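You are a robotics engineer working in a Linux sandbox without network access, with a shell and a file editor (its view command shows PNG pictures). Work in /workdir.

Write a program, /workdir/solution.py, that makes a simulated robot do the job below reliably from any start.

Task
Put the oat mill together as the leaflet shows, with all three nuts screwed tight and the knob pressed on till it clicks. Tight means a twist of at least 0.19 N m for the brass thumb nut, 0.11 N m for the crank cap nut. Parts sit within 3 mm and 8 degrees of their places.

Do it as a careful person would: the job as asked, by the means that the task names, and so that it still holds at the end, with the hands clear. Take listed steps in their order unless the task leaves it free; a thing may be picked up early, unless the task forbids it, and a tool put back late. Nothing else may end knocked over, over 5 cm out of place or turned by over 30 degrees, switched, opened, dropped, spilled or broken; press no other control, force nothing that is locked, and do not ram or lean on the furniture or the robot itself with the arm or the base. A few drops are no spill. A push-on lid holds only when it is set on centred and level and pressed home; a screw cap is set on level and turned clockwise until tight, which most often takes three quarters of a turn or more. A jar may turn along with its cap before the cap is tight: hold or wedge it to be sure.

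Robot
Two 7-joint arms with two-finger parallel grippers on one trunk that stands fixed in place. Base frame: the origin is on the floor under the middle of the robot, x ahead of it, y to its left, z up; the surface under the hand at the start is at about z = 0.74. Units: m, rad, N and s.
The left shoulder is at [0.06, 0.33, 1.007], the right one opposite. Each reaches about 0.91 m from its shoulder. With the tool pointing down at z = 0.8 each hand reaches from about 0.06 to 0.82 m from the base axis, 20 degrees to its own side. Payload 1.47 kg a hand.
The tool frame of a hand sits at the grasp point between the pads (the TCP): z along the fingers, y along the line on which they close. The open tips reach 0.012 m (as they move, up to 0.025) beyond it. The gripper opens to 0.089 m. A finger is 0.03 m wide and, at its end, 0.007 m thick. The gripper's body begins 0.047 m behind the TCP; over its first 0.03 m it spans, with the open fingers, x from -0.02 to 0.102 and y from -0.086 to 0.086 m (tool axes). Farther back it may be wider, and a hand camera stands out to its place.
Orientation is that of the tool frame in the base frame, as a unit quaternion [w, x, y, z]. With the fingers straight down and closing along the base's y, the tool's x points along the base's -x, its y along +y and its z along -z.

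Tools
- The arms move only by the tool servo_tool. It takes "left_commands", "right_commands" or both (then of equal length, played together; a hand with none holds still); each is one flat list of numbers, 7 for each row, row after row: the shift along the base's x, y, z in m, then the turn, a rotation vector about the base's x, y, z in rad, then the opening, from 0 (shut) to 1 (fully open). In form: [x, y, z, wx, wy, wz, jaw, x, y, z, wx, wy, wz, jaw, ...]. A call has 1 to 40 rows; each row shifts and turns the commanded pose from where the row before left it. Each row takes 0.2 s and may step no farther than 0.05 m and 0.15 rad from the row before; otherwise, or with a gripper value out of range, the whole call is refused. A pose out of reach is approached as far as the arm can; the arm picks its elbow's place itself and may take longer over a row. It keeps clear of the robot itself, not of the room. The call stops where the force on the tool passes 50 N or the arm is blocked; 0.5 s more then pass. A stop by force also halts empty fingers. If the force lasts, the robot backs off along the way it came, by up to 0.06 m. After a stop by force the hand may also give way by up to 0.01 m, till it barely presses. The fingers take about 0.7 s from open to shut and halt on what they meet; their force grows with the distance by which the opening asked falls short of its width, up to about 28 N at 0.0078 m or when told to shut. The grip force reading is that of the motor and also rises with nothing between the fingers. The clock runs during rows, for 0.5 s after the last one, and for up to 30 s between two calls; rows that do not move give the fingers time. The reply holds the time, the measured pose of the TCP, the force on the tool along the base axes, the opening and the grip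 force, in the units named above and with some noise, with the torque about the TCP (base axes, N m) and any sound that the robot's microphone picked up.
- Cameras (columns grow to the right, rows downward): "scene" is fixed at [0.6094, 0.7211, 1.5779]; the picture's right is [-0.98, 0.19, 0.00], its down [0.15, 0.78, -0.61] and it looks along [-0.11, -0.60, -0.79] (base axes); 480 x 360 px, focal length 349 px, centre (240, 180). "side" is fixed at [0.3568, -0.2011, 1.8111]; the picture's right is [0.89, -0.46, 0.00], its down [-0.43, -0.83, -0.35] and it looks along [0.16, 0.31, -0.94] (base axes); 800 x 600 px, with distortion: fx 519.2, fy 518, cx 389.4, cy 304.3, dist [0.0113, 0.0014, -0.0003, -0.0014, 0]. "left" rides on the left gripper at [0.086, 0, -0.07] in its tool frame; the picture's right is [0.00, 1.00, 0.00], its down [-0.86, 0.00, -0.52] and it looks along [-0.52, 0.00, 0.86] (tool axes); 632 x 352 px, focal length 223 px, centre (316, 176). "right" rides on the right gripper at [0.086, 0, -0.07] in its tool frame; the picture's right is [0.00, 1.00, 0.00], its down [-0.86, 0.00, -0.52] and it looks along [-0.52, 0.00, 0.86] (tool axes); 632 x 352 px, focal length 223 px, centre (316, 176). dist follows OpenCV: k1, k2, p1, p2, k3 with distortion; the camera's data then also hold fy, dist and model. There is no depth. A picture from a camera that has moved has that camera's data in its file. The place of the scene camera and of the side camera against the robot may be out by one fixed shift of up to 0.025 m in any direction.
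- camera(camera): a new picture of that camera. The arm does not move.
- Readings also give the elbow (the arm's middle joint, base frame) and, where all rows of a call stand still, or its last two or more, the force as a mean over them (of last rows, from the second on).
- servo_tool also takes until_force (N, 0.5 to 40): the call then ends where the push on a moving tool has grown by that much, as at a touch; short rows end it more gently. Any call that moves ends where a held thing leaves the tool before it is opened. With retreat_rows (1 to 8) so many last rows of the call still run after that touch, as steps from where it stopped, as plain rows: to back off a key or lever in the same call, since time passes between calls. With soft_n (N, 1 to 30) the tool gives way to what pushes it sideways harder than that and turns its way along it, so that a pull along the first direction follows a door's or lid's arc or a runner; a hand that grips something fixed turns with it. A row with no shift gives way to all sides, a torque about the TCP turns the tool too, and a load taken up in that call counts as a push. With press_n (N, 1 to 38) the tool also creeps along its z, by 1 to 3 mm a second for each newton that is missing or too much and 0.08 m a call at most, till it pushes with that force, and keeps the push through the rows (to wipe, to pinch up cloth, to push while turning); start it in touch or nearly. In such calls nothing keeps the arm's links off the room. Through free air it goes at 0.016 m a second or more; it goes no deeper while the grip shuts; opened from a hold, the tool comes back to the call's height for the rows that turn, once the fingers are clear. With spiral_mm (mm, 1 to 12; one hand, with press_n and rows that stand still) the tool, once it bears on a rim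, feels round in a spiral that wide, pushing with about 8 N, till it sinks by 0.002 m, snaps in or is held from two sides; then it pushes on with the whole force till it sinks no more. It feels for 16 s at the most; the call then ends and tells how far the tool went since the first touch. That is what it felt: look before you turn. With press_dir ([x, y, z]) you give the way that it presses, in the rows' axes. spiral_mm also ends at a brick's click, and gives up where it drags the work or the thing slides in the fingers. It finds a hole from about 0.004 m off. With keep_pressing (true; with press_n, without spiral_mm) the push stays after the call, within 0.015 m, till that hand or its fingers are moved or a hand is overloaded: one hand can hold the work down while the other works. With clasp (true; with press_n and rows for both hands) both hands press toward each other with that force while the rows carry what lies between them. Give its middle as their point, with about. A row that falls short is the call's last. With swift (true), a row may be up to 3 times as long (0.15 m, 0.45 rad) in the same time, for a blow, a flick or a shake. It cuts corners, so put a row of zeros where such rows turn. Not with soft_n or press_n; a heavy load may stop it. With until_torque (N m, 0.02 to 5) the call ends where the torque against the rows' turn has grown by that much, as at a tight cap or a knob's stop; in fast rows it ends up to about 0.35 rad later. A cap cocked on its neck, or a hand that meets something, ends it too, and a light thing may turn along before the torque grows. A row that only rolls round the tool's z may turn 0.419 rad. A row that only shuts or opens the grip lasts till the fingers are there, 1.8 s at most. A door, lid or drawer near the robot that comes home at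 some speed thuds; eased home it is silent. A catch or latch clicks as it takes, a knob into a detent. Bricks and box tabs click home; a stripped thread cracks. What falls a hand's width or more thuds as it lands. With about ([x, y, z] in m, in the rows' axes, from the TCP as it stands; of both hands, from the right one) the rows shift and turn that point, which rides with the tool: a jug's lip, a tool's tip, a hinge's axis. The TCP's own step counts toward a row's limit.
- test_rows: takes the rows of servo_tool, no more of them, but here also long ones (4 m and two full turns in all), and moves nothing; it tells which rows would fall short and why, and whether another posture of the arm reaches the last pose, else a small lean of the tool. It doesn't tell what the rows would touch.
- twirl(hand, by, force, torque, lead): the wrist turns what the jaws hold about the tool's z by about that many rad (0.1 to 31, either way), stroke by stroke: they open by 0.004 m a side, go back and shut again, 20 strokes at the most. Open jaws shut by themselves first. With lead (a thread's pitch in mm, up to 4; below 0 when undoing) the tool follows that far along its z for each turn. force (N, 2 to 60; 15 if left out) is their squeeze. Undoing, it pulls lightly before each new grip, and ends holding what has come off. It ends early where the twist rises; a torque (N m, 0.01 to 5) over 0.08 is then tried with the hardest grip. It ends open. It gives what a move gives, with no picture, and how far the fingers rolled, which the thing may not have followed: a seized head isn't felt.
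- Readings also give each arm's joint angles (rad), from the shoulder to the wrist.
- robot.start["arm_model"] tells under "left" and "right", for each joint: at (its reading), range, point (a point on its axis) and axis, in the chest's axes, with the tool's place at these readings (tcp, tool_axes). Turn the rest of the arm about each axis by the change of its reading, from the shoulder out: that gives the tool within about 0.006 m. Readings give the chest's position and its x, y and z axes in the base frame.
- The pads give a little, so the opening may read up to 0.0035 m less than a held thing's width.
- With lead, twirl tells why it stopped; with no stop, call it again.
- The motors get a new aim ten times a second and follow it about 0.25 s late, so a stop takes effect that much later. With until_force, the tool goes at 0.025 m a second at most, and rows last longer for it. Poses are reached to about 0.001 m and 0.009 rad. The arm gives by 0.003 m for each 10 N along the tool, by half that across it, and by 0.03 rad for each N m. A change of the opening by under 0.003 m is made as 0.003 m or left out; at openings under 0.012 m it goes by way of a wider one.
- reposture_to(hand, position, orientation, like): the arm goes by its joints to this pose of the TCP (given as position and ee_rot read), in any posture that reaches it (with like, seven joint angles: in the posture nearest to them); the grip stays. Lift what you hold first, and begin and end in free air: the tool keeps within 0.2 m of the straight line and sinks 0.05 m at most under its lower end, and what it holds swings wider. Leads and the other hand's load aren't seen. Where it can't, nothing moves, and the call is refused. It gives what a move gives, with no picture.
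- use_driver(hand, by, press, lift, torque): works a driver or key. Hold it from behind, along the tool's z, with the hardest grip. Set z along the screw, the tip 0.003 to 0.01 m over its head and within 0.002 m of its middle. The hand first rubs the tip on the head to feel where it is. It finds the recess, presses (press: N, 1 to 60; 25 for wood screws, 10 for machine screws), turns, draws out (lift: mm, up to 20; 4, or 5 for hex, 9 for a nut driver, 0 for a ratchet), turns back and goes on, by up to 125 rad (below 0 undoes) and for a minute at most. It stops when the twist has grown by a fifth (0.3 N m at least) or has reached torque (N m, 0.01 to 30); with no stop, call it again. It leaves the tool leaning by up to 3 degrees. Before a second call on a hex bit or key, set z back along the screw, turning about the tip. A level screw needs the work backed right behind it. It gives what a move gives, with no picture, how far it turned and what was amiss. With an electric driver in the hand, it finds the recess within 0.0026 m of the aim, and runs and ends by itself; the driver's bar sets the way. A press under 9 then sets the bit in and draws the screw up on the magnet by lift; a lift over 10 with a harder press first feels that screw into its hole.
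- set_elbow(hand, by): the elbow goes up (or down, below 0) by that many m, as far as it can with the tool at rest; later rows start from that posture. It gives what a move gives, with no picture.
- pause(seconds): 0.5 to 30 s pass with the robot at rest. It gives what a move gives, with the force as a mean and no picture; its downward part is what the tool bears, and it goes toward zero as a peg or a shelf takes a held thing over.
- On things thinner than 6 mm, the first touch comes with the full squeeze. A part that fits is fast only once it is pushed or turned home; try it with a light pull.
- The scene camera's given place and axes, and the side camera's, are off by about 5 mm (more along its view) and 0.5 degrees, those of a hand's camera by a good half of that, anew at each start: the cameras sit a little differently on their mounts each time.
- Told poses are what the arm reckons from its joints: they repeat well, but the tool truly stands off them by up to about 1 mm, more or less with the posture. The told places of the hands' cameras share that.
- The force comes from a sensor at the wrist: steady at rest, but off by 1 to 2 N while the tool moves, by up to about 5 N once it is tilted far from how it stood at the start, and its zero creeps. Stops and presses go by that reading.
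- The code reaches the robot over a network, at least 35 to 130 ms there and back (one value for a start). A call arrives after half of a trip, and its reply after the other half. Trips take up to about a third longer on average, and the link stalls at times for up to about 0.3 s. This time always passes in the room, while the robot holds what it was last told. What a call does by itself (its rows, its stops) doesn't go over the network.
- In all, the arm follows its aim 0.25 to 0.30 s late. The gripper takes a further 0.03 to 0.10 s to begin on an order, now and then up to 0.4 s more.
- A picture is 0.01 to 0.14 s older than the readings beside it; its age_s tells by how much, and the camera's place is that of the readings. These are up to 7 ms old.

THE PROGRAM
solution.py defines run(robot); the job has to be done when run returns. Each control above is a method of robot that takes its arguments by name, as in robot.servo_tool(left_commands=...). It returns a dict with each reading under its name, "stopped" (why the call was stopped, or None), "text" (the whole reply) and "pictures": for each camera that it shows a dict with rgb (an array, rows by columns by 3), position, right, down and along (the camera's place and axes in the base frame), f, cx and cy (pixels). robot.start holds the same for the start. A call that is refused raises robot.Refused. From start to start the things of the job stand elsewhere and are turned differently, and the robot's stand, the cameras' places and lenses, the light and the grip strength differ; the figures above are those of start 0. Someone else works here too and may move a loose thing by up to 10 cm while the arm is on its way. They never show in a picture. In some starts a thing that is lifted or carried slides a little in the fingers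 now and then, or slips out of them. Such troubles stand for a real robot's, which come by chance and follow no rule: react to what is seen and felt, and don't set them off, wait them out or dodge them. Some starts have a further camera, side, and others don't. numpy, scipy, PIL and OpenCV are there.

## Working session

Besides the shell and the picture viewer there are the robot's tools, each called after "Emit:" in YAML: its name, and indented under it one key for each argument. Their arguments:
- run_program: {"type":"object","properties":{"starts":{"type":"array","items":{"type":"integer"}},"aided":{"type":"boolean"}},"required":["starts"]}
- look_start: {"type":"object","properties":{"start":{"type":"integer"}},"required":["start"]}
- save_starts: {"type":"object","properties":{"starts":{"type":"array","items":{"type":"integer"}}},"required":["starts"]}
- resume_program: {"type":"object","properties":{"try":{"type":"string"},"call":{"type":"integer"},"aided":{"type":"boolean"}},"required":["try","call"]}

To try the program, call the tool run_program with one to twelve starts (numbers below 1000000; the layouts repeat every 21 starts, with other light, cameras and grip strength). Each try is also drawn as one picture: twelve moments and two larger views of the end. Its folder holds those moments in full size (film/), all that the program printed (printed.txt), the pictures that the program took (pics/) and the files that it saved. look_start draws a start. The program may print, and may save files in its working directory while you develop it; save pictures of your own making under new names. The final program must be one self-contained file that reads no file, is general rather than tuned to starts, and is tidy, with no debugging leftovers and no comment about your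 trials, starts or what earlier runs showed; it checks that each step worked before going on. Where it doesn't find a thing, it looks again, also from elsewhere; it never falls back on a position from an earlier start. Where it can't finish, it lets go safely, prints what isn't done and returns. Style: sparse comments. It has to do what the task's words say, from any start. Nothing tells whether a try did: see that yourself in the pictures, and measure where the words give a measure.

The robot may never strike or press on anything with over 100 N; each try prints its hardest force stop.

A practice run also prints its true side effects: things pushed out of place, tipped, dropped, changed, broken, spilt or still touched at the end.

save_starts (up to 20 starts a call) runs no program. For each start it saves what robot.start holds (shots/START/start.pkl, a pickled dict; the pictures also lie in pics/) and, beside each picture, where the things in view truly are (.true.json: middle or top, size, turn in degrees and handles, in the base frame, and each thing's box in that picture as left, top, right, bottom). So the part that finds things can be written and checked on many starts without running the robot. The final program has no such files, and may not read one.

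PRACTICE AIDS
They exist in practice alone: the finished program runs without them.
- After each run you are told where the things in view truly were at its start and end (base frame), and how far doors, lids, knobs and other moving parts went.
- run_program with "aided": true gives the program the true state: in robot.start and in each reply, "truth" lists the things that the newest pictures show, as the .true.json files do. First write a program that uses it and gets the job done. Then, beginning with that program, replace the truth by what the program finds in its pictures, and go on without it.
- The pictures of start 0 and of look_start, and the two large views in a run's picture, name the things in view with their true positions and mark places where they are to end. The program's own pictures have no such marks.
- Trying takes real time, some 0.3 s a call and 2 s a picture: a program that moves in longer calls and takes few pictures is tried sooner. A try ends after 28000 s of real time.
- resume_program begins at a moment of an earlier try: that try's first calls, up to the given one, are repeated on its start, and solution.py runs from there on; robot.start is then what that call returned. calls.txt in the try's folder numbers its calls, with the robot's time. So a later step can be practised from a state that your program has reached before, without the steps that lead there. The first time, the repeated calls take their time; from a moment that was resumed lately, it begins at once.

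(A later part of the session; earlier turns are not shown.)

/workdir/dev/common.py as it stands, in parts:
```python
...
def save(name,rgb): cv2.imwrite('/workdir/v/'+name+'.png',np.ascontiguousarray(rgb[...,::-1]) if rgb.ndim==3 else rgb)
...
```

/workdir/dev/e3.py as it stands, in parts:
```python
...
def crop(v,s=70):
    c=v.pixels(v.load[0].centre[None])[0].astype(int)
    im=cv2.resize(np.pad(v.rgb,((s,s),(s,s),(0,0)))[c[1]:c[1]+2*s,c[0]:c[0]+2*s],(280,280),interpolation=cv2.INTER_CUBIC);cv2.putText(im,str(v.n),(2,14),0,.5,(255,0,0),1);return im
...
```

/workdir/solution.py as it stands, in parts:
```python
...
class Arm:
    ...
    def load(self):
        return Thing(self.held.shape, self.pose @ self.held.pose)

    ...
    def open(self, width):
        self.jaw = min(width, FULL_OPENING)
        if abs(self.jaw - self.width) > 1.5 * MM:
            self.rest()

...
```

View /workdir/v/a.png

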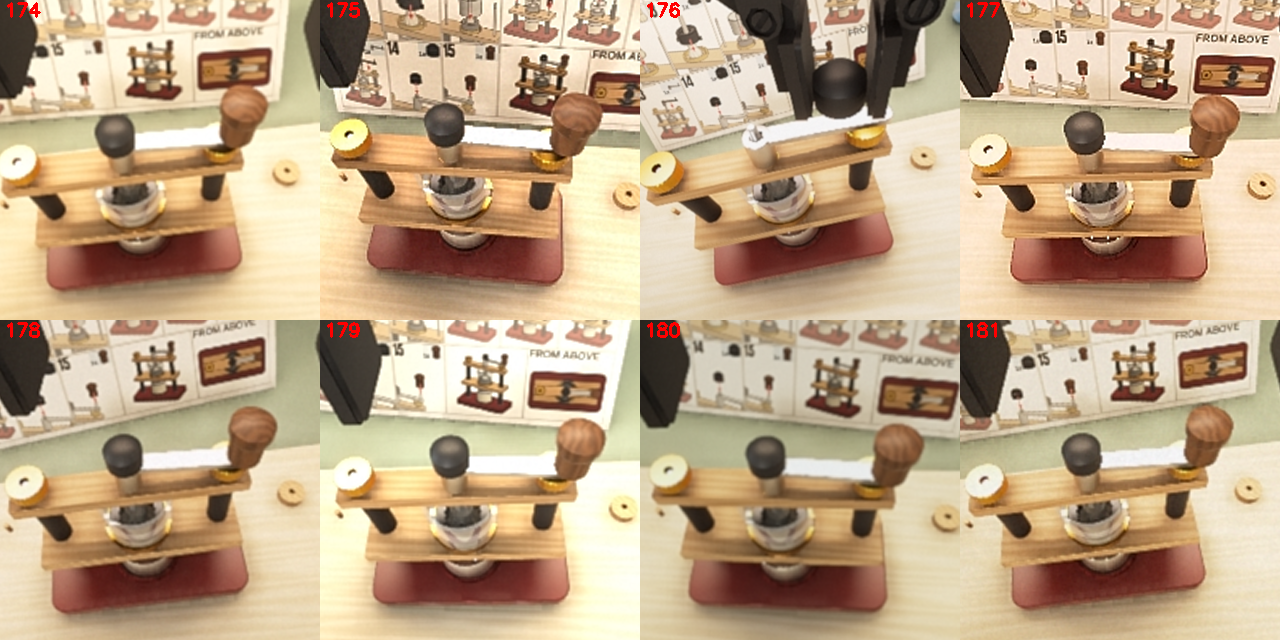

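```bash
cd /workdir; md5sum solution.py /tmp/clean_43.py; wc -l solution.py; ls runs | tail -12; free -m
```

```text
365426a26a12fa017b9911ebac46eb6f  solution.py
365426a26a12fa017b9911ebac46eb6f  /tmp/clean_43.py
2389 solution.py
047_start170
047_start171
047_start172
047_start173
048_start174
048_start175
048_start176
048_start177
048_start178
048_start179
048_start180
048_start181
               total        used        free      shared  buff/cache   available
Mem:            3984         377        3511          13         342        3606
Swap:              0           0           0
```

View /workdir/runs/048_start176/film.png

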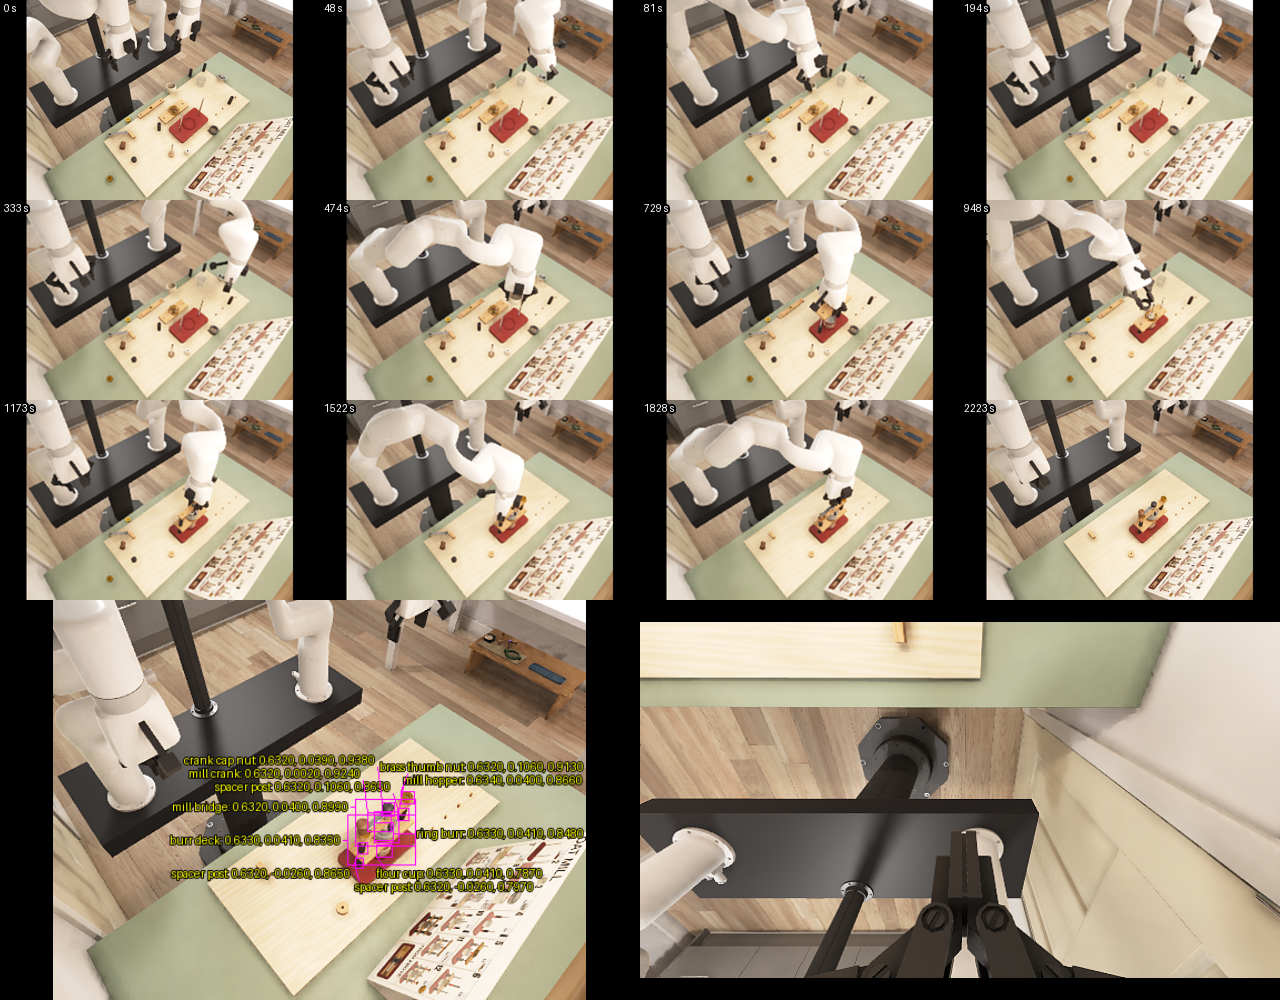

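Emit:
run_program:
  starts: [182,183,184,185,186,187,188]

```text
start 182: the program ran to its end; ended at 1778 s after 877 calls; force stops 0; side effects: none; picture: runs/049_start182/film.png
truly, at the start (base frame, m): flour cup middle [0.453, 0.328, 0.767], turned -30.0 degrees; flour sieve middle [0.705, 0.453, 0.756], turned -103.0 degrees; spacer post middle [0.481, 0.529, 0.748], turned 166.0 degrees; spacer post middle [0.524, 0.401, 0.777], turned 77.0 degrees; spacer post middle [0.632, 0.4, 0.777], turned -90.0 degrees; spacer post middle [0.588, 0.42, 0.777], turned -71.0 degrees; burr deck middle [0.475, 0.14, 0.759], turned -90.0 degrees; mill axle middle [0.632, -0.025, 0.806], turned -90.0 degrees; cone burr middle [0.51, 0.009, 0.763], turned -124.0 degrees; ring burr middle [0.579, 0.312, 0.76], turned 10.0 degrees; mill hopper middle [0.586, 0.561, 0.761], turned -159.0 degrees; mill bridge middle [0.39, -0.056, 0.755], turned -90.0 degrees; mill crank middle [0.684, 0.048, 0.761], turned -86.0 degrees; brass thumb nut middle [0.674, 0.276, 0.757], turned -110.0 degrees; brass thumb nut middle [0.353, 0.06, 0.748], turned 133.0 degrees; crank cap nut middle [0.542, -0.165, 0.758], turned -90.0 degrees
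truly, at the end (base frame, m): flour cup middle [0.584, 0.14, 0.787], turned 64.0 degrees; flour sieve middle [0.584, 0.14, 0.809], turned 165.0 degrees; spacer post middle [0.582, 0.074, 0.865], turned -167.0 degrees; spacer post middle [0.583, 0.074, 0.797], turned 41.0 degrees; spacer post middle [0.582, 0.206, 0.797], turned -77.0 degrees; spacer post middle [0.582, 0.206, 0.865], turned 116.0 degrees; burr deck middle [0.583, 0.14, 0.835], turned 90.0 degrees; mill axle middle [0.583, 0.14, 0.882], turned 91.0 degrees; cone burr middle [0.583, 0.14, 0.854], turned -33.0 degrees; ring burr middle [0.583, 0.14, 0.848], turned 89.0 degrees; mill hopper middle [0.584, 0.141, 0.866], turned -179.0 degrees; mill bridge middle [0.583, 0.14, 0.899], turned 90.0 degrees; mill crank middle [0.583, 0.102, 0.924], turned -90.0 degrees; brass thumb nut middle [0.582, 0.206, 0.913], turned 92.0 degrees; brass thumb nut middle [0.582, 0.074, 0.913], turned 74.0 degrees; crank cap nut middle [0.582, 0.139, 0.938], turned 57.0 degrees
Trying again: the fingers missed the flour sieve.
The mill is assembled.

start 183: the program ran to its end; ended at 1634 s after 758 calls; force stops 0; side effects: none; picture: runs/049_start183/film.png
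truly, at the start (base frame, m): flour cup middle [0.77, 0.437, 0.767], turned 118.0 degrees; flour sieve middle [0.487, 0.219, 0.758], turned -79.0 degrees; spacer post middle [0.446, 0.379, 0.768], turned 95.0 degrees; spacer post middle [0.657, 0.487, 0.768], turned 59.0 degrees; spacer post middle [0.732, 0.35, 0.777], turned -90.0 degrees; spacer post middle [0.644, 0.53, 0.768], turned -124.0 degrees; burr deck middle [0.575, 0.09, 0.759], turned -90.0 degrees; mill axle middle [0.732, -0.075, 0.806], turned -90.0 degrees; cone burr middle [0.822, -0.136, 0.754], turned -23.0 degrees; ring burr middle [0.49, 0.433, 0.76], turned -83.0 degrees; mill hopper middle [0.579, 0.274, 0.77], turned -85.0 degrees; mill bridge middle [0.454, 0.019, 0.746], turned 85.0 degrees; mill crank middle [0.569, -0.134, 0.761], turned -81.0 degrees; brass thumb nut middle [0.587, -0.044, 0.757], turned 30.0 degrees; brass thumb nut middle [0.497, -0.137, 0.757], turned 165.0 degrees; crank cap nut middle [0.642, -0.215, 0.758], turned -90.0 degrees
truly, at the end (base frame, m): flour cup middle [0.681, 0.09, 0.787], turned -167.0 degrees; flour sieve middle [0.681, 0.091, 0.809], turned 151.0 degrees; spacer post middle [0.682, 0.156, 0.797], turned 114.0 degrees; spacer post middle [0.681, 0.024, 0.797], turned 9.0 degrees; spacer post middle [0.681, 0.023, 0.865], turned -90.0 degrees; spacer post middle [0.682, 0.156, 0.865], turned -155.0 degrees; burr deck middle [0.682, 0.09, 0.835], turned 90.0 degrees; mill axle middle [0.682, 0.09, 0.882], turned -32.0 degrees; cone burr middle [0.682, 0.09, 0.854], turned -33.0 degrees; ring burr middle [0.682, 0.089, 0.848], turned -90.0 degrees; mill hopper middle [0.682, 0.088, 0.866], turned -84.0 degrees; mill bridge middle [0.682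, 0.09, 0.899], turned -90.0 degrees; mill crank middle [0.68, 0.052, 0.924], turned -92.0 degrees; brass thumb nut middle [0.682, 0.156, 0.913], turned 58.0 degrees; brass thumb nut middle [0.681, 0.024, 0.913], turned -85.0 degrees; crank cap nut middle [0.682, 0.089, 0.938], turned 66.0 degrees
Trying again: the hand cannot get there.
The mill is assembled.

start 184: the program ran to its end; ended at 1732 s after 855 calls; force stops 0; side effects: none; picture: runs/049_start184/film.png
truly, at the start (base frame, m): flour cup middle [0.527, 0.422, 0.758], turned -34.0 degrees; flour sieve middle [0.484, 0.177, 0.758], turned -112.0 degrees; spacer post middle [0.589, 0.281, 0.777], turned 84.0 degrees; spacer post middle [0.723, 0.119, 0.761], turned 99.0 degrees; spacer post middle [0.632, 0.25, 0.777], turned -90.0 degrees; spacer post middle [0.78, 0.23, 0.768], turned 173.0 degrees; burr deck middle [0.475, -0.01, 0.759], turned -90.0 degrees; mill axle middle [0.632, -0.175, 0.806], turned -90.0 degrees; cone burr middle [0.698, -0.427, 0.754], turned 172.0 degrees; ring burr middle [0.698, 0.348, 0.757], turned -28.0 degrees; mill hopper middle [0.388, 0.347, 0.767], turned 7.0 degrees; mill bridge middle [0.403, -0.01, 0.755], turned -90.0 degrees; mill crank middle [0.419, -0.279, 0.761], turned -176.0 degrees; brass thumb nut middle [0.354, -0.176, 0.748], turned -74.0 degrees; brass thumb nut middle [0.521, -0.276, 0.757], turned -173.0 degrees; crank cap nut middle [0.542, -0.315, 0.758], turned -90.0 degrees
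truly, at the end (base frame, m): flour cup middle [0.582, -0.011, 0.787], turned -120.0 degrees; flour sieve middle [0.583, -0.01, 0.809], turned -2.0 degrees; spacer post middle [0.582, 0.056, 0.797], turned -166.0 degrees; spacer post middle [0.582, -0.076, 0.865], turned -13.0 degrees; spacer post middle [0.582, -0.077, 0.797], turned -141.0 degrees; spacer post middle [0.583, 0.055, 0.865], turned -72.0 degrees; burr deck middle [0.582, -0.011, 0.835], turned 90.0 degrees; mill axle middle [0.582, -0.011, 0.882], turned 89.0 degrees; cone burr middle [0.582, -0.011, 0.854], turned -156.0 degrees; ring burr middle [0.582, -0.011, 0.848], turned -91.0 degrees; mill hopper middle [0.583, -0.012, 0.866], turned -72.0 degrees; mill bridge middle [0.582, -0.01, 0.899], turned 90.0 degrees; mill crank middle [0.582, -0.048, 0.924], turned -91.0 degrees; brass thumb nut middle [0.582, -0.076, 0.913], turned -133.0 degrees; brass thumb nut middle [0.582, 0.056, 0.913], turned 61.0 degrees; crank cap nut middle [0.582, -0.011, 0.938], turned 159.0 degrees
The mill is assembled.

start 185: the program ran to its end; ended at 1587 s after 750 calls; force stops 0; side effects: none; picture: runs/049_start185/film.png
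truly, at the start (base frame, m): flour cup middle [0.401, 0.171, 0.767], turned 43.0 degrees; flour sieve middle [0.735, 0.38, 0.749], turned 134.0 degrees; spacer post middle [0.736, 0.274, 0.768], turned 19.0 degrees; spacer post middle [0.614, 0.111, 0.777], turned -41.0 degrees; spacer post middle [0.632, 0.25, 0.777], turned -90.0 degrees; spacer post middle [0.388, 0.233, 0.777], turned 6.0 degrees; burr deck middle [0.475, -0.01, 0.759], turned -90.0 degrees; mill axle middle [0.632, -0.175, 0.806], turned -90.0 degrees; cone burr middle [0.796, -0.239, 0.754], turned -145.0 degrees; ring burr middle [0.442, 0.334, 0.76], turned -172.0 degrees; mill hopper middle [0.584, 0.415, 0.761], turned 1.0 degrees; mill bridge middle [0.382, 0.004, 0.755], turned -64.0 degrees; mill crank middle [0.384, -0.142, 0.757], turned 176.0 degrees; brass thumb nut middle [0.349, -0.235, 0.748], turned 33.0 degrees; brass thumb nut middle [0.695, -0.343, 0.757], turned -50.0 degrees; crank cap nut middle [0.542, -0.315, 0.758], turned -90.0 degrees
truly, at the end (base frame, m): flour cup middle [0.583, -0.011, 0.787], turned -101.0 degrees; flour sieve middle [0.583, -0.011, 0.809], turned 100.0 degrees; spacer post middle [0.582, 0.056, 0.865], turned -63.0 degrees; spacer post middle [0.582, -0.076, 0.865], turned -36.0 degrees; spacer post middle [0.582, -0.076, 0.797], turned 10.0 degrees; spacer post middle [0.582, 0.056, 0.797], turned 156.0 degrees; burr deck middle [0.582, -0.011, 0.835], turned 90.0 degrees; mill axle middle [0.582, -0.011, 0.882], turned 90.0 degrees; cone burr middle [0.582, -0.011, 0.854], turned -152.0 degrees; ring burr middle [0.582, -0.01, 0.848], turned -91.0 degrees; mill hopper middle [0.582, -0.01, 0.866], turned 152.0 degrees; mill bridge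 middle [0.582, -0.011, 0.899], turned 90.0 degrees; mill crank middle [0.583, -0.049, 0.924], turned -90.0 degrees; brass thumb nut middle [0.582, -0.076, 0.913], turned 111.0 degrees; brass thumb nut middle [0.582, 0.056, 0.913], turned 80.0 degrees; crank cap nut middle [0.582, -0.011, 0.938], turned 58.0 degrees
The mill is assembled.

start 186: the program ran to its end; ended at 1721 s after 831 calls; force stops 0; side effects: none; picture: runs/049_start186/film.png
truly, at the start (base frame, m): flour cup middle [0.463, -0.158, 0.765], turned -163.0 degrees; flour sieve middle [0.458, 0.253, 0.754], turned 75.0 degrees; spacer post middle [0.793, 0.291, 0.777], turned -78.0 degrees; spacer post middle [0.701, 0.223, 0.777], turned 1.0 degrees; spacer post middle [0.732, 0.25, 0.777], turned -90.0 degrees; spacer post middle [0.543, 0.263, 0.777], turned -94.0 degrees; burr deck middle [0.575, -0.01, 0.759], turned -90.0 degrees; mill axle middle [0.732, -0.175, 0.806], turned -90.0 degrees; cone burr middle [0.663, -0.445, 0.754], turned -170.0 degrees; ring burr middle [0.671, 0.322, 0.76], turned -36.0 degrees; mill hopper middle [0.597, 0.172, 0.77], turned -173.0 degrees; mill bridge middle [0.457, 0.058, 0.746], turned -86.0 degrees; mill crank middle [0.573, -0.158, 0.761], turned 99.0 degrees; brass thumb nut middle [0.627, -0.25, 0.757], turned -148.0 degrees; brass thumb nut middle [0.796, -0.249, 0.757], turned 171.0 degrees; crank cap nut middle [0.642, -0.315, 0.758], turned -90.0 degrees
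truly, at the end (base frame, m): flour cup middle [0.683, -0.01, 0.787], turned -149.0 degrees; flour sieve middle [0.682, -0.01, 0.809], turned -140.0 degrees; spacer post middle [0.682, -0.077, 0.865], turned -18.0 degrees; spacer post middle [0.682, -0.076, 0.797], turned -33.0 degrees; spacer post middle [0.682, 0.055, 0.865], turned 173.0 degrees; spacer post middle [0.682, 0.056, 0.797], turned 16.0 degrees; burr deck middle [0.683, -0.01, 0.835], turned -90.0 degrees; mill axle middle [0.682, -0.01, 0.882], turned -149.0 degrees; cone burr middle [0.682, -0.01, 0.854], turned 30.0 degrees; ring burr middle [0.683, -0.01, 0.848], turned 89.0 degrees; mill hopper middle [0.684, -0.01, 0.866], turned -68.0 degrees; mill bridge middle [0.682, -0.01, 0.899], turned -90.0 degrees; mill crank middle [0.683, -0.048, 0.924], turned -89.0 degrees; brass thumb nut middle [0.682, 0.056, 0.913], turned 152.0 degrees; brass thumb nut middle [0.682, -0.076, 0.913], turned -163.0 degrees; crank cap nut middle [0.682, -0.011, 0.938], turned 109.0 degrees
Trying again: there is no room over the cone burr.
Trying again: the bridge cannot be taken as it lies.
The mill is assembled.

start 187: the program ran to its end; ended at 1887 s after 1013 calls; force stops 0; side effects: none; picture: runs/049_start187/film.png
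truly, at the start (base frame, m): flour cup middle [0.533, 0.386, 0.767], turned 118.0 degrees; flour sieve middle [0.429, 0.202, 0.758], turned 75.0 degrees; spacer post middle [0.454, 0.32, 0.777], turned 47.0 degrees; spacer post middle [0.488, 0.227, 0.777], turned -106.0 degrees; spacer post middle [0.682, 0.3, 0.777], turned -90.0 degrees; spacer post middle [0.647, 0.314, 0.777], turned 142.0 degrees; burr deck middle [0.525, 0.04, 0.759], turned -90.0 degrees; mill axle middle [0.682, -0.125, 0.806], turned -90.0 degrees; cone burr middle [0.437, -0.14, 0.763], turned -80.0 degrees; ring burr middle [0.599, 0.474, 0.751], turned 12.0 degrees; mill hopper middle [0.762, 0.382, 0.766], turned 121.0 degrees; mill bridge middle [0.453, 0.04, 0.755], turned -90.0 degrees; mill crank middle [0.474, -0.263, 0.761], turned -139.0 degrees; brass thumb nut middle [0.731, -0.111, 0.757], turned -52.0 degrees; brass thumb nut middle [0.735, -0.317, 0.757], turned 129.0 degrees; crank cap nut middle [0.592, -0.265, 0.758], turned -90.0 degrees
truly, at the end (base frame, m): flour cup middle [0.631, 0.041, 0.787], turned 33.0 degrees; flour sieve middle [0.632, 0.041, 0.809], turned 75.0 degrees; spacer post middle [0.632, -0.025, 0.797], turned 165.0 degrees; spacer post middle [0.631, 0.107, 0.797], turned 137.0 degrees; spacer post middle [0.632, -0.026, 0.865], turned -140.0 degrees; spacer post middle [0.631, 0.106, 0.865], turned -67.0 degrees; burr deck middle [0.632, 0.04, 0.835], turned -89.0 degrees; mill axle middle [0.632, 0.04, 0.882], turned -149.0 degrees; cone burr middle [0.632, 0.04, 0.854], turned -30.0 degrees; ring burr middle [0.632, 0.04, 0.848], turned 90.0 degrees; mill hopper middle [0.632, 0.04, 0.866], turned 74.0 degrees; mill bridge middle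 [0.632, 0.041, 0.899], turned 91.0 degrees; mill crank middle [0.632, 0.003, 0.924], turned -89.0 degrees; brass thumb nut middle [0.632, -0.025, 0.913], turned 78.0 degrees; brass thumb nut middle [0.631, 0.107, 0.913], turned 17.0 degrees; crank cap nut middle [0.631, 0.04, 0.938], turned 124.0 degrees
Trying again: the burr deck does not go in.
Trying again: the hopper slipped out of the fingers.
The mill is assembled.

start 188: the program ran to its end; ended at 1686 s after 823 calls; force stops 0; side effects: none; picture: runs/049_start188/film.png
truly, at the start (base frame, m): flour cup middle [0.644, 0.143, 0.767], turned -113.0 degrees; flour sieve middle [0.554, 0.365, 0.754], turned 30.0 degrees; spacer post middle [0.779, 0.142, 0.777], turned -45.0 degrees; spacer post middle [0.515, 0.169, 0.777], turned -137.0 degrees; spacer post middle [0.732, 0.25, 0.777], turned -90.0 degrees; spacer post middle [0.463, 0.123, 0.768], turned 163.0 degrees; burr deck middle [0.575, -0.01, 0.759], turned -90.0 degrees; mill axle middle [0.732, -0.175, 0.806], turned -90.0 degrees; cone burr middle [0.529, -0.302, 0.763], turned 179.0 degrees; ring burr middle [0.654, 0.29, 0.76], turned -125.0 degrees; mill hopper middle [0.699, 0.4, 0.761], turned -157.0 degrees; mill bridge middle [0.503, -0.01, 0.755], turned -90.0 degrees; mill crank middle [0.732, -0.344, 0.761], turned -24.0 degrees; brass thumb nut middle [0.595, -0.324, 0.757], turned -64.0 degrees; brass thumb nut middle [0.774, -0.049, 0.757], turned 158.0 degrees; crank cap nut middle [0.642, -0.315, 0.758], turned -90.0 degrees
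truly, at the end (base frame, m): flour cup middle [0.683, -0.01, 0.787], turned -86.0 degrees; flour sieve middle [0.684, -0.01, 0.809], turned -111.0 degrees; spacer post middle [0.682, -0.076, 0.865], turned -75.0 degrees; spacer post middle [0.682, 0.056, 0.865], turned 146.0 degrees; spacer post middle [0.682, -0.076, 0.797], turned 0.0 degrees; spacer post middle [0.682, 0.056, 0.797], turned -38.0 degrees; burr deck middle [0.682, -0.01, 0.835], turned -90.0 degrees; mill axle middle [0.682, -0.011, 0.882], turned -90.0 degrees; cone burr middle [0.682, -0.01, 0.854], turned 30.0 degrees; ring burr middle [0.683, -0.011, 0.848], turned 90.0 degrees; mill hopper middle [0.683, -0.011, 0.866], turned -162.0 degrees; mill bridge middle [0.682, -0.011, 0.899], turned -90.0 degrees; mill crank middle [0.682, -0.049, 0.924], turned -90.0 degrees; brass thumb nut middle [0.682, -0.076, 0.913], turned -147.0 degrees; brass thumb nut middle [0.682, 0.056, 0.913], turned -41.0 degrees; crank cap nut middle [0.682, -0.011, 0.938], turned 177.0 degrees
The mill is assembled.
```

```bash
cd /workdir; ls runs/049_start182 | head; tail -n 30 runs/049_start182/calls.txt | cut -c1-260; grep -n "def tighten\|def screw\|def press_knob\|click\|TIGHT\|torque" src/*.py </dev/null | head -50
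```

```text
calls.txt
film
film.png
pics
printed.txt
solution.py
847 1719.1 s servo_tool
848 1723.5 s servo_tool
849 1725.5 s servo_tool
850 1726.9 s servo_tool
851 1728.5 s servo_tool
852 1728.6 s camera
853 1730.1 s servo_tool
854 1732.8 s reposture_to
855 1734.0 s servo_tool
856 1735.6 s servo_tool
857 1739.0 s servo_tool
858 1740.8 s servo_tool
859 1742.6 s servo_tool
860 1744.4 s servo_tool
861 1746.9 s servo_tool
862 1747.0 s camera
863 1748.8 s servo_tool
864 1753.0 s reposture_to
865 1753.1 s camera
866 1755.1 s reposture_to
867 1755.2 s camera
868 1757.2 s reposture_to
869 1757.2 s camera
870 1759.2 s reposture_to
871 1759.3 s camera
872 1761.3 s reposture_to
873 1761.3 s camera
874 1763.4 s reposture_to
875 1763.5 s camera
876 1777.4 s reposture_to
src/70_plan.py:6:ROOMY, TIGHT = 7 * MM, 1.5 * MM
src/70_plan.py:66:    def crowding(self, arms, Ts, boxes, wanted, least=TIGHT):
src/70_plan.py:75:    def choose(self, arms, Ts, boxes, least=TIGHT):
src/90_mill.py:5:Step = collections.namedtuple("Step", "shape x seat lips torque", defaults=(None,))
src/90_mill.py:100:        return step.seat + THREAD * bool(step.torque)
src/90_mill.py:332:    def screw(self, step, nut):
src/90_mill.py:346:                tight = "torque asked" in arm.call("twirl", hand=arm.side, by=25, lead=PITCH, torque=step.torque * TORQUE_RESERVE)
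src/90_mill.py:359:        """Presses the knob on with the shut fingers, harder and harder until it clicks."""
src/90_mill.py:367:            if touched and not self.clicked():
src/90_mill.py:373:        if not self.clicked():
src/90_mill.py:375:            raise Trouble("the knob has not clicked")
src/90_mill.py:384:    def clicked(self):
src/90_mill.py:385:        return any(sound in arm.heard for arm in self.arms for sound in ("snap", "click"))
src/90_mill.py:430:        if step.torque:
```

```bash
cd /workdir; python - <<'E'
from PIL import Image
import glob
ims=[]
for s in range(182,189):
    f=sorted(glob.glob(f'runs/049_start{s}/film/*'))
    print(s,[x.split('/')[-1] for x in f][-4:])
E
```

```text
182 ['08_1009s.png', '09_1225s.png', '10_1568s.png', '11_1778s.png']
183 ['08_881s.png', '09_1099s.png', '10_1397s.png', '11_1634s.png']
184 ['08_1006s.png', '09_1214s.png', '10_1503s.png', '11_1732s.png']
185 ['08_874s.png', '09_1123s.png', '10_1353s.png', '11_1587s.png']
186 ['08_904s.png', '09_1111s.png', '10_1503s.png', '11_1721s.png']
187 ['08_984s.png', '09_1276s.png', '10_1528s.png', '11_1887s.png']
188 ['08_941s.png', '09_1160s.png', '10_1456s.png', '11_1686s.png']
```

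```bash
cd /workdir; sed -n 325,470p src/90_mill.py; grep -n "TORQUE_RESERVE\|0\.19\|0\.11" src/*.py </dev/null; for s in 182 183 184 185 186 187 188; do ls runs/049_start$s/pics | grep png | sort -n | tail -n 8 | tr '\n' ' '; echo; done
```

```text
                outward = bearing(tips - arm.shoulder)
                Ts = upright_tool(tips + fingertip(grip.width) * EZ, outward + circle(30))
                Ts = turned(Ts, tilt * heading(outward - np.pi / 2), nut.centre)
                with contextlib.suppress(Trouble):
                    return arm, inv(nut.pose) @ Ts[site.choose([arm], Ts, hand_boxes(grip.width + RELEASE))[1]]
        raise Trouble(f"the {nut.shape.name} is out of reach")

    def screw(self, step, nut):
        grip, (arm, grasp) = nut.shape.grip, self.wrench(nut)
        if nut.shape is CAP:
            self.inspect()
            self.steady_crank(next(other for other in self.arms if other is not arm), nut.pose @ grasp)
        arm.open(grip.width + 14 * MM)
        self.travel(arm, shifted(nut.pose @ grasp, 0.015 * EZ))
        views = [arm.look()]
        self.locate_mill(views)
        self.locate(nut, views)
        tight = False
        for _ in range(5):
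            if not tight:
                arm.move(frame((nut.pose @ grasp)[:3, 3], arm.aim), step=3 * MM, until_force=5)
                tight = "torque asked" in arm.call("twirl", hand=arm.side, by=25, lead=PITCH, torque=step.torque * TORQUE_RESERVE)
                arm.aim = arm.pose
                nut.pose = shifted(nut.pose, -min(PITCH * arm.rolled / (2 * np.pi), self.height(nut) - step.seat) * MM * EZ)
        arm.open(grip.width + 14 * MM)
        arm.move(shifted(arm.aim, 0.02 * EZ), step=8 * MM)
        view = arm.look()
        self.release_crank()
        if not tight or self.height(nut) > step.seat + 2:
            arm.lost = self.bench.fitted.pop()
            raise Trouble(f"the {nut.shape.name} is not screwed home")
        self.confirm(arm, view)

    def press(self, knob):
        """Presses the knob on with the shut fingers, harder and harder until it clicks."""
        top = apply(knob.pose, KNOB.height * EZ)
        Ts = np.concatenate([upright_tool(top, circle(15)) @ frame(R=rot(pitch * EY)) for pitch in (0, 0.15)]) @ frame(-fingertip(0) * EZ)
        arm, k = Site(self.bench, knob.pose, 0.04, knob).choose(self.arms, Ts, hand_boxes(0))
        self.travel(arm, shifted(Ts[k], 0.012 * EZ))
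        arm.open(0)
        touched = arm.move(shifted(Ts[k], -0.01 * EZ), step=1.2 * MM, until_force=3)
        for force in (8, 14, 19, 24, 29, 34, 38, 38):
            if touched and not self.clicked():
                arm.rest(6, press_n=force, press_dir=[0, 0, -1])
        arm.move(shifted(arm.aim, 0.06 * EZ), step=8 * MM)
        arm.aim = arm.pose
        view = arm.look()
        self.inspect()
        if not self.clicked():
            self.confirm(arm, view)
            raise Trouble("the knob has not clicked")

    def square_crank(self, knob):
        crank = self.mate(CRANK)
        if abs(self.askew(crank.pose)) > IN_LINE:
            self.hold_crank(self.arms, KNOB_GRIP, Site(self.bench, crank.pose, 0.01, knob))
            knob.pose = self.seat(LEAFLET[-1])
            self.release_crank()

    def clicked(self):
        return any(sound in arm.heard for arm in self.arms for sound in ("snap", "click"))

    def find_on_mill(self, step, lost):
        """Whether a part that was lost on its way in has dropped to its seat or hangs above it."""
        shape, resting = step.shape, self.resting(step)
        seat = Thing(shape, self.seat(step))
        if lost.shape is not shape or norm((lost.pose - seat.pose)[:2, 3]) > 0.012:
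            return False
        views, others = self.views_round(seat.centre), self.bench.around(seat, 0.15)
        rises = np.arange(step.seat - resting, step.lips[0][1] + 2 - resting)[:, None] * MM * EZ
        T = max(frame(seat.pose[:3, 3] + rises, lost.pose), key=lambda T: agreement(shape, T, views, others))
        thing = Thing(shape, refine(shape, aligned(shape, T, views, others), views, leeway(2, 5), others=others))
        if clearness(shape, thing.pose, views, others) < (0.65 if shape.opaque else 0.95):
            return False
        if self.height(thing) < np.clip(step.lips[-1][1] - 4, resting + 2.5, resting + 4.5) and lean(thing.pose) < 5 * DEG:
            self.add_to_mill(Thing(shape, level_over(seat.pose[:3, 3], thing.pose)))
        else:
            self.bench.loose.append(thing)
        return True

    def recover(self):
        """Empties the hands and finds out what has become of a part that slipped or was dragged along."""
        fitted = self.bench.fitted
        self.release_crank()
        for arm in self.arms:
            if arm.held:
                self.bench.tried_grasps.append(arm.pose)
                self.put_aside(arm)
                if fitted and self.is_gone(fitted[-1], self.inspect()):
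                    arm.lost, self.done = fitted.pop(), self.done - 1
            if arm.lost:
                lost, arm.lost = arm.lost, None
                if not self.find_on_mill(LEAFLET[self.done], lost):
                    self.follow_up(lost.centre)

    def fit_next(self):
        self.recover()
        step = LEAFLET[self.done]
        if len(self.bench.fitted) == self.done:
            if step.shape is KNOB:
                self.inspect()
            arm = self.fetch(step)
            for each in self.arms:
                each.heard = ""
            self.insert(arm, step)
        if step.torque:
            self.screw(step, self.bench.fitted[-1])
        if step.shape is KNOB:
            self.press(self.bench.fitted[-1])
            with contextlib.suppress(Trouble):
                self.square_crank(self.bench.fitted[-1])
        self.bench.tried_grasps.clear()
        self.done += 1

    def assemble(self, count):
        while self.done < count:
            self.fit_next()

    def withdraw(self):
        self.release_crank()
        for arm in self.arms:
            if arm.held:
                with contextlib.suppress(Trouble):
                    self.put_aside(arm)
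            if arm.held:
                arm.move(shifted(arm.aim, -0.4 * EZ), step=5 * MM, until_force=3)
                self.let_go(arm)
            self.park(arm)


def persist(action, tries):
    for _ in range(tries - 1):
        try:
            return action()
        except MISHAPS as trouble:
            print(f"Trying again: {trouble}.")
    return action()


def run(robot):
    job = Job(robot)
    try:
        persist(job.survey, 2)
        for count in range(1, len(LEAFLET) + 1):
            with contextlib.suppress(*MISHAPS):
                persist(job.make_way, 3)
src/60_find.py:10:         BRIDGE: Look((0.19, -0.01, -0.18), 0.58, 0.7),
src/60_find.py:13:         RING: Look((0.11, -0.82, 0.04), 0.58, 0.95),
src/90_mill.py:22:           Step(NUT, -ROD_X, 156, [LEFT_ROD], 0.19),
src/90_mill.py:23:           Step(NUT, ROD_X, 156, [RIGHT_ROD], 0.19),
src/90_mill.py:25:           Step(CAP, 0, 180, [(CRANK, 189)], 0.11),
src/90_mill.py:29:TORQUE_RESERVE = 1.45
src/90_mill.py:346:                tight = "torque asked" in arm.call("twirl", hand=arm.side, by=25, lead=PITCH, torque=step.torque * TORQUE_RESERVE)
910_left.png 921_left.png 924_left.png 926_left.png 928_left.png 930_left.png 932_left.png 934_left.png 
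794_left.png 797_left.png 799_left.png 801_left.png 803_left.png 805_left.png 807_left.png 811_right.png 
892_right.png 901_right.png 904_right.png 906_right.png 908_right.png 910_right.png 912_right.png 914_right.png 
785_right.png 788_right.png 790_right.png 792_right.png 794_right.png 796_right.png 798_right.png 801_right.png 
866_right.png 876_right.png 879_right.png 881_right.png 883_right.png 885_right.png 887_right.png 889_right.png 
1052_right.png 1055_left.png 1057_left.png 1059_left.png 1061_left.png 1063_left.png 1065_left.png 1069_right.png 
859_right.png 862_right.png 864_right.png 866_right.png 868_right.png 870_right.png 872_right.png 875_right.png 
```

```bash
cd /workdir; python - <<'E'
from PIL import Image, ImageDraw
import glob, json, numpy as np
C={182:(.583,.14),183:(.682,.09),184:(.582,-.011),185:(.582,-.011),186:(.682,-.01),187:(.632,.04),188:(.682,-.01)}
out=Image.new('RGB',(4*400,2*400))
for i,s in enumerate(C):
    fs=sorted(glob.glob(f'runs/049_start{s}/pics/*.png'),key=lambda f:int(f.split('/')[-1].split('_')[0]))
    best=None
    for f in fs[-6:]:
        j=json.load(open(f[:-4]+'.json'))
        p=np.array(j['position']);d=np.array([*C[s],.87])-p
        r,dn,a=[np.array(j[k]) for k in ('right','down','along')]
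        if d@a<=0: continue
        u=j['cx']+j['f']*(d@r)/(d@a);v=j['cy']+j['f']*(d@dn)/(d@a)
        sc=abs(d[1])+.3*abs(d[2])
        if 0<u<632 and 0<v<352 and (best is None or sc<best[0]): best=(sc,f,u,v,j['f']/(d@a))
    _,f,u,v,k=best
    h=.13*k
    im=Image.open(f).convert('RGB').crop((int(u-h),int(v-h),int(u+h),int(v+h))).resize((400,400),Image.LANCZOS)
    ImageDraw.Draw(im).text((4,4),f'{s} {f.split("/")[-1]}',fill=(255,255,0))
    out.paste(im,(i%4*400,i//4*400))
out.save('v/a.png')
E
md5sum solution.py runs/049_start18*/solution.py runs/048_start18*/solution.py; cat runs/048_start1{79,80,81}/printed.txt; grep -n "#" solution.py </dev/null | head -40; grep -n "open(\|truth\|pickle\|imwrite\|\.save(" solution.py </dev/null | grep -v "arm.open\|self.open\|def open" | head
```

```text
365426a26a12fa017b9911ebac46eb6f  solution.py
365426a26a12fa017b9911ebac46eb6f  runs/049_start182/solution.py
365426a26a12fa017b9911ebac46eb6f  runs/049_start183/solution.py
365426a26a12fa017b9911ebac46eb6f  runs/049_start184/solution.py
365426a26a12fa017b9911ebac46eb6f  runs/049_start185/solution.py
365426a26a12fa017b9911ebac46eb6f  runs/049_start186/solution.py
365426a26a12fa017b9911ebac46eb6f  runs/049_start187/solution.py
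365426a26a12fa017b9911ebac46eb6f  runs/049_start188/solution.py
365426a26a12fa017b9911ebac46eb6f  runs/048_start180/solution.py
365426a26a12fa017b9911ebac46eb6f  runs/048_start181/solution.py
The mill is assembled.
The mill is assembled.
Trying again: the burr deck slipped out of the fingers.
Trying again: the knob has been moved.
Trying again: the cone burr has been moved.
Trying again: the ring burr slipped out of the fingers.
Trying again: the arm was stopped on its way.
The mill is assembled.
37:# Geometry
130:# The hand, in its tool frame
190:# Shapes; their measures are given in millimetres
411:# Pictures
698:# Arms
910:# The bench and what stands on it
1096:# Finding parts
1386:# Choosing grasps
1594:# Handling parts
1596:# Lookouts of the left hand: ahead of the mill and to its left (m); yaw, pitch and roll (degrees).
1915:# The mill
```

View /workdir/v/a.png

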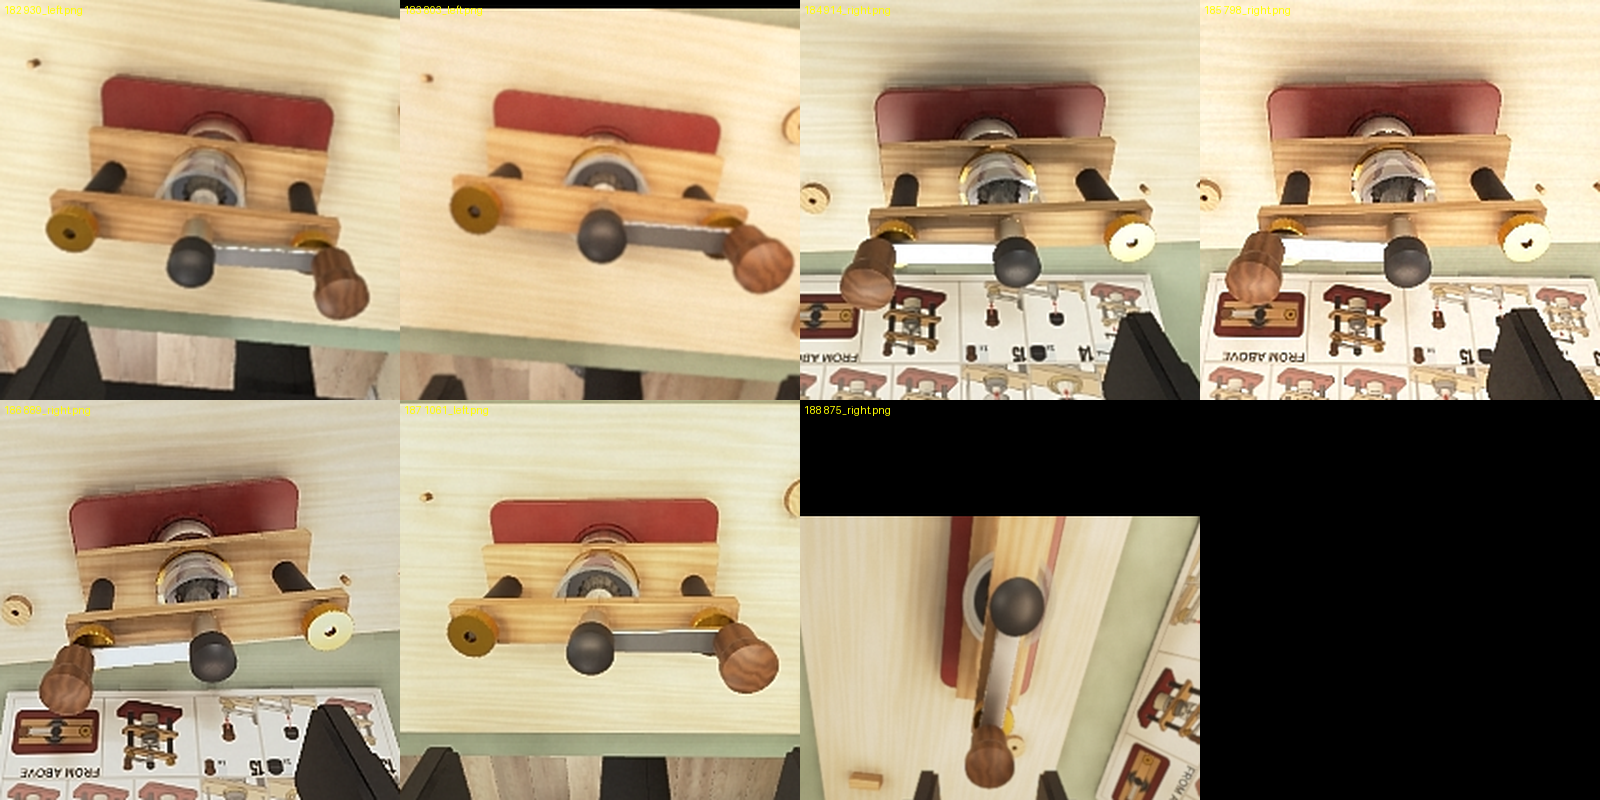

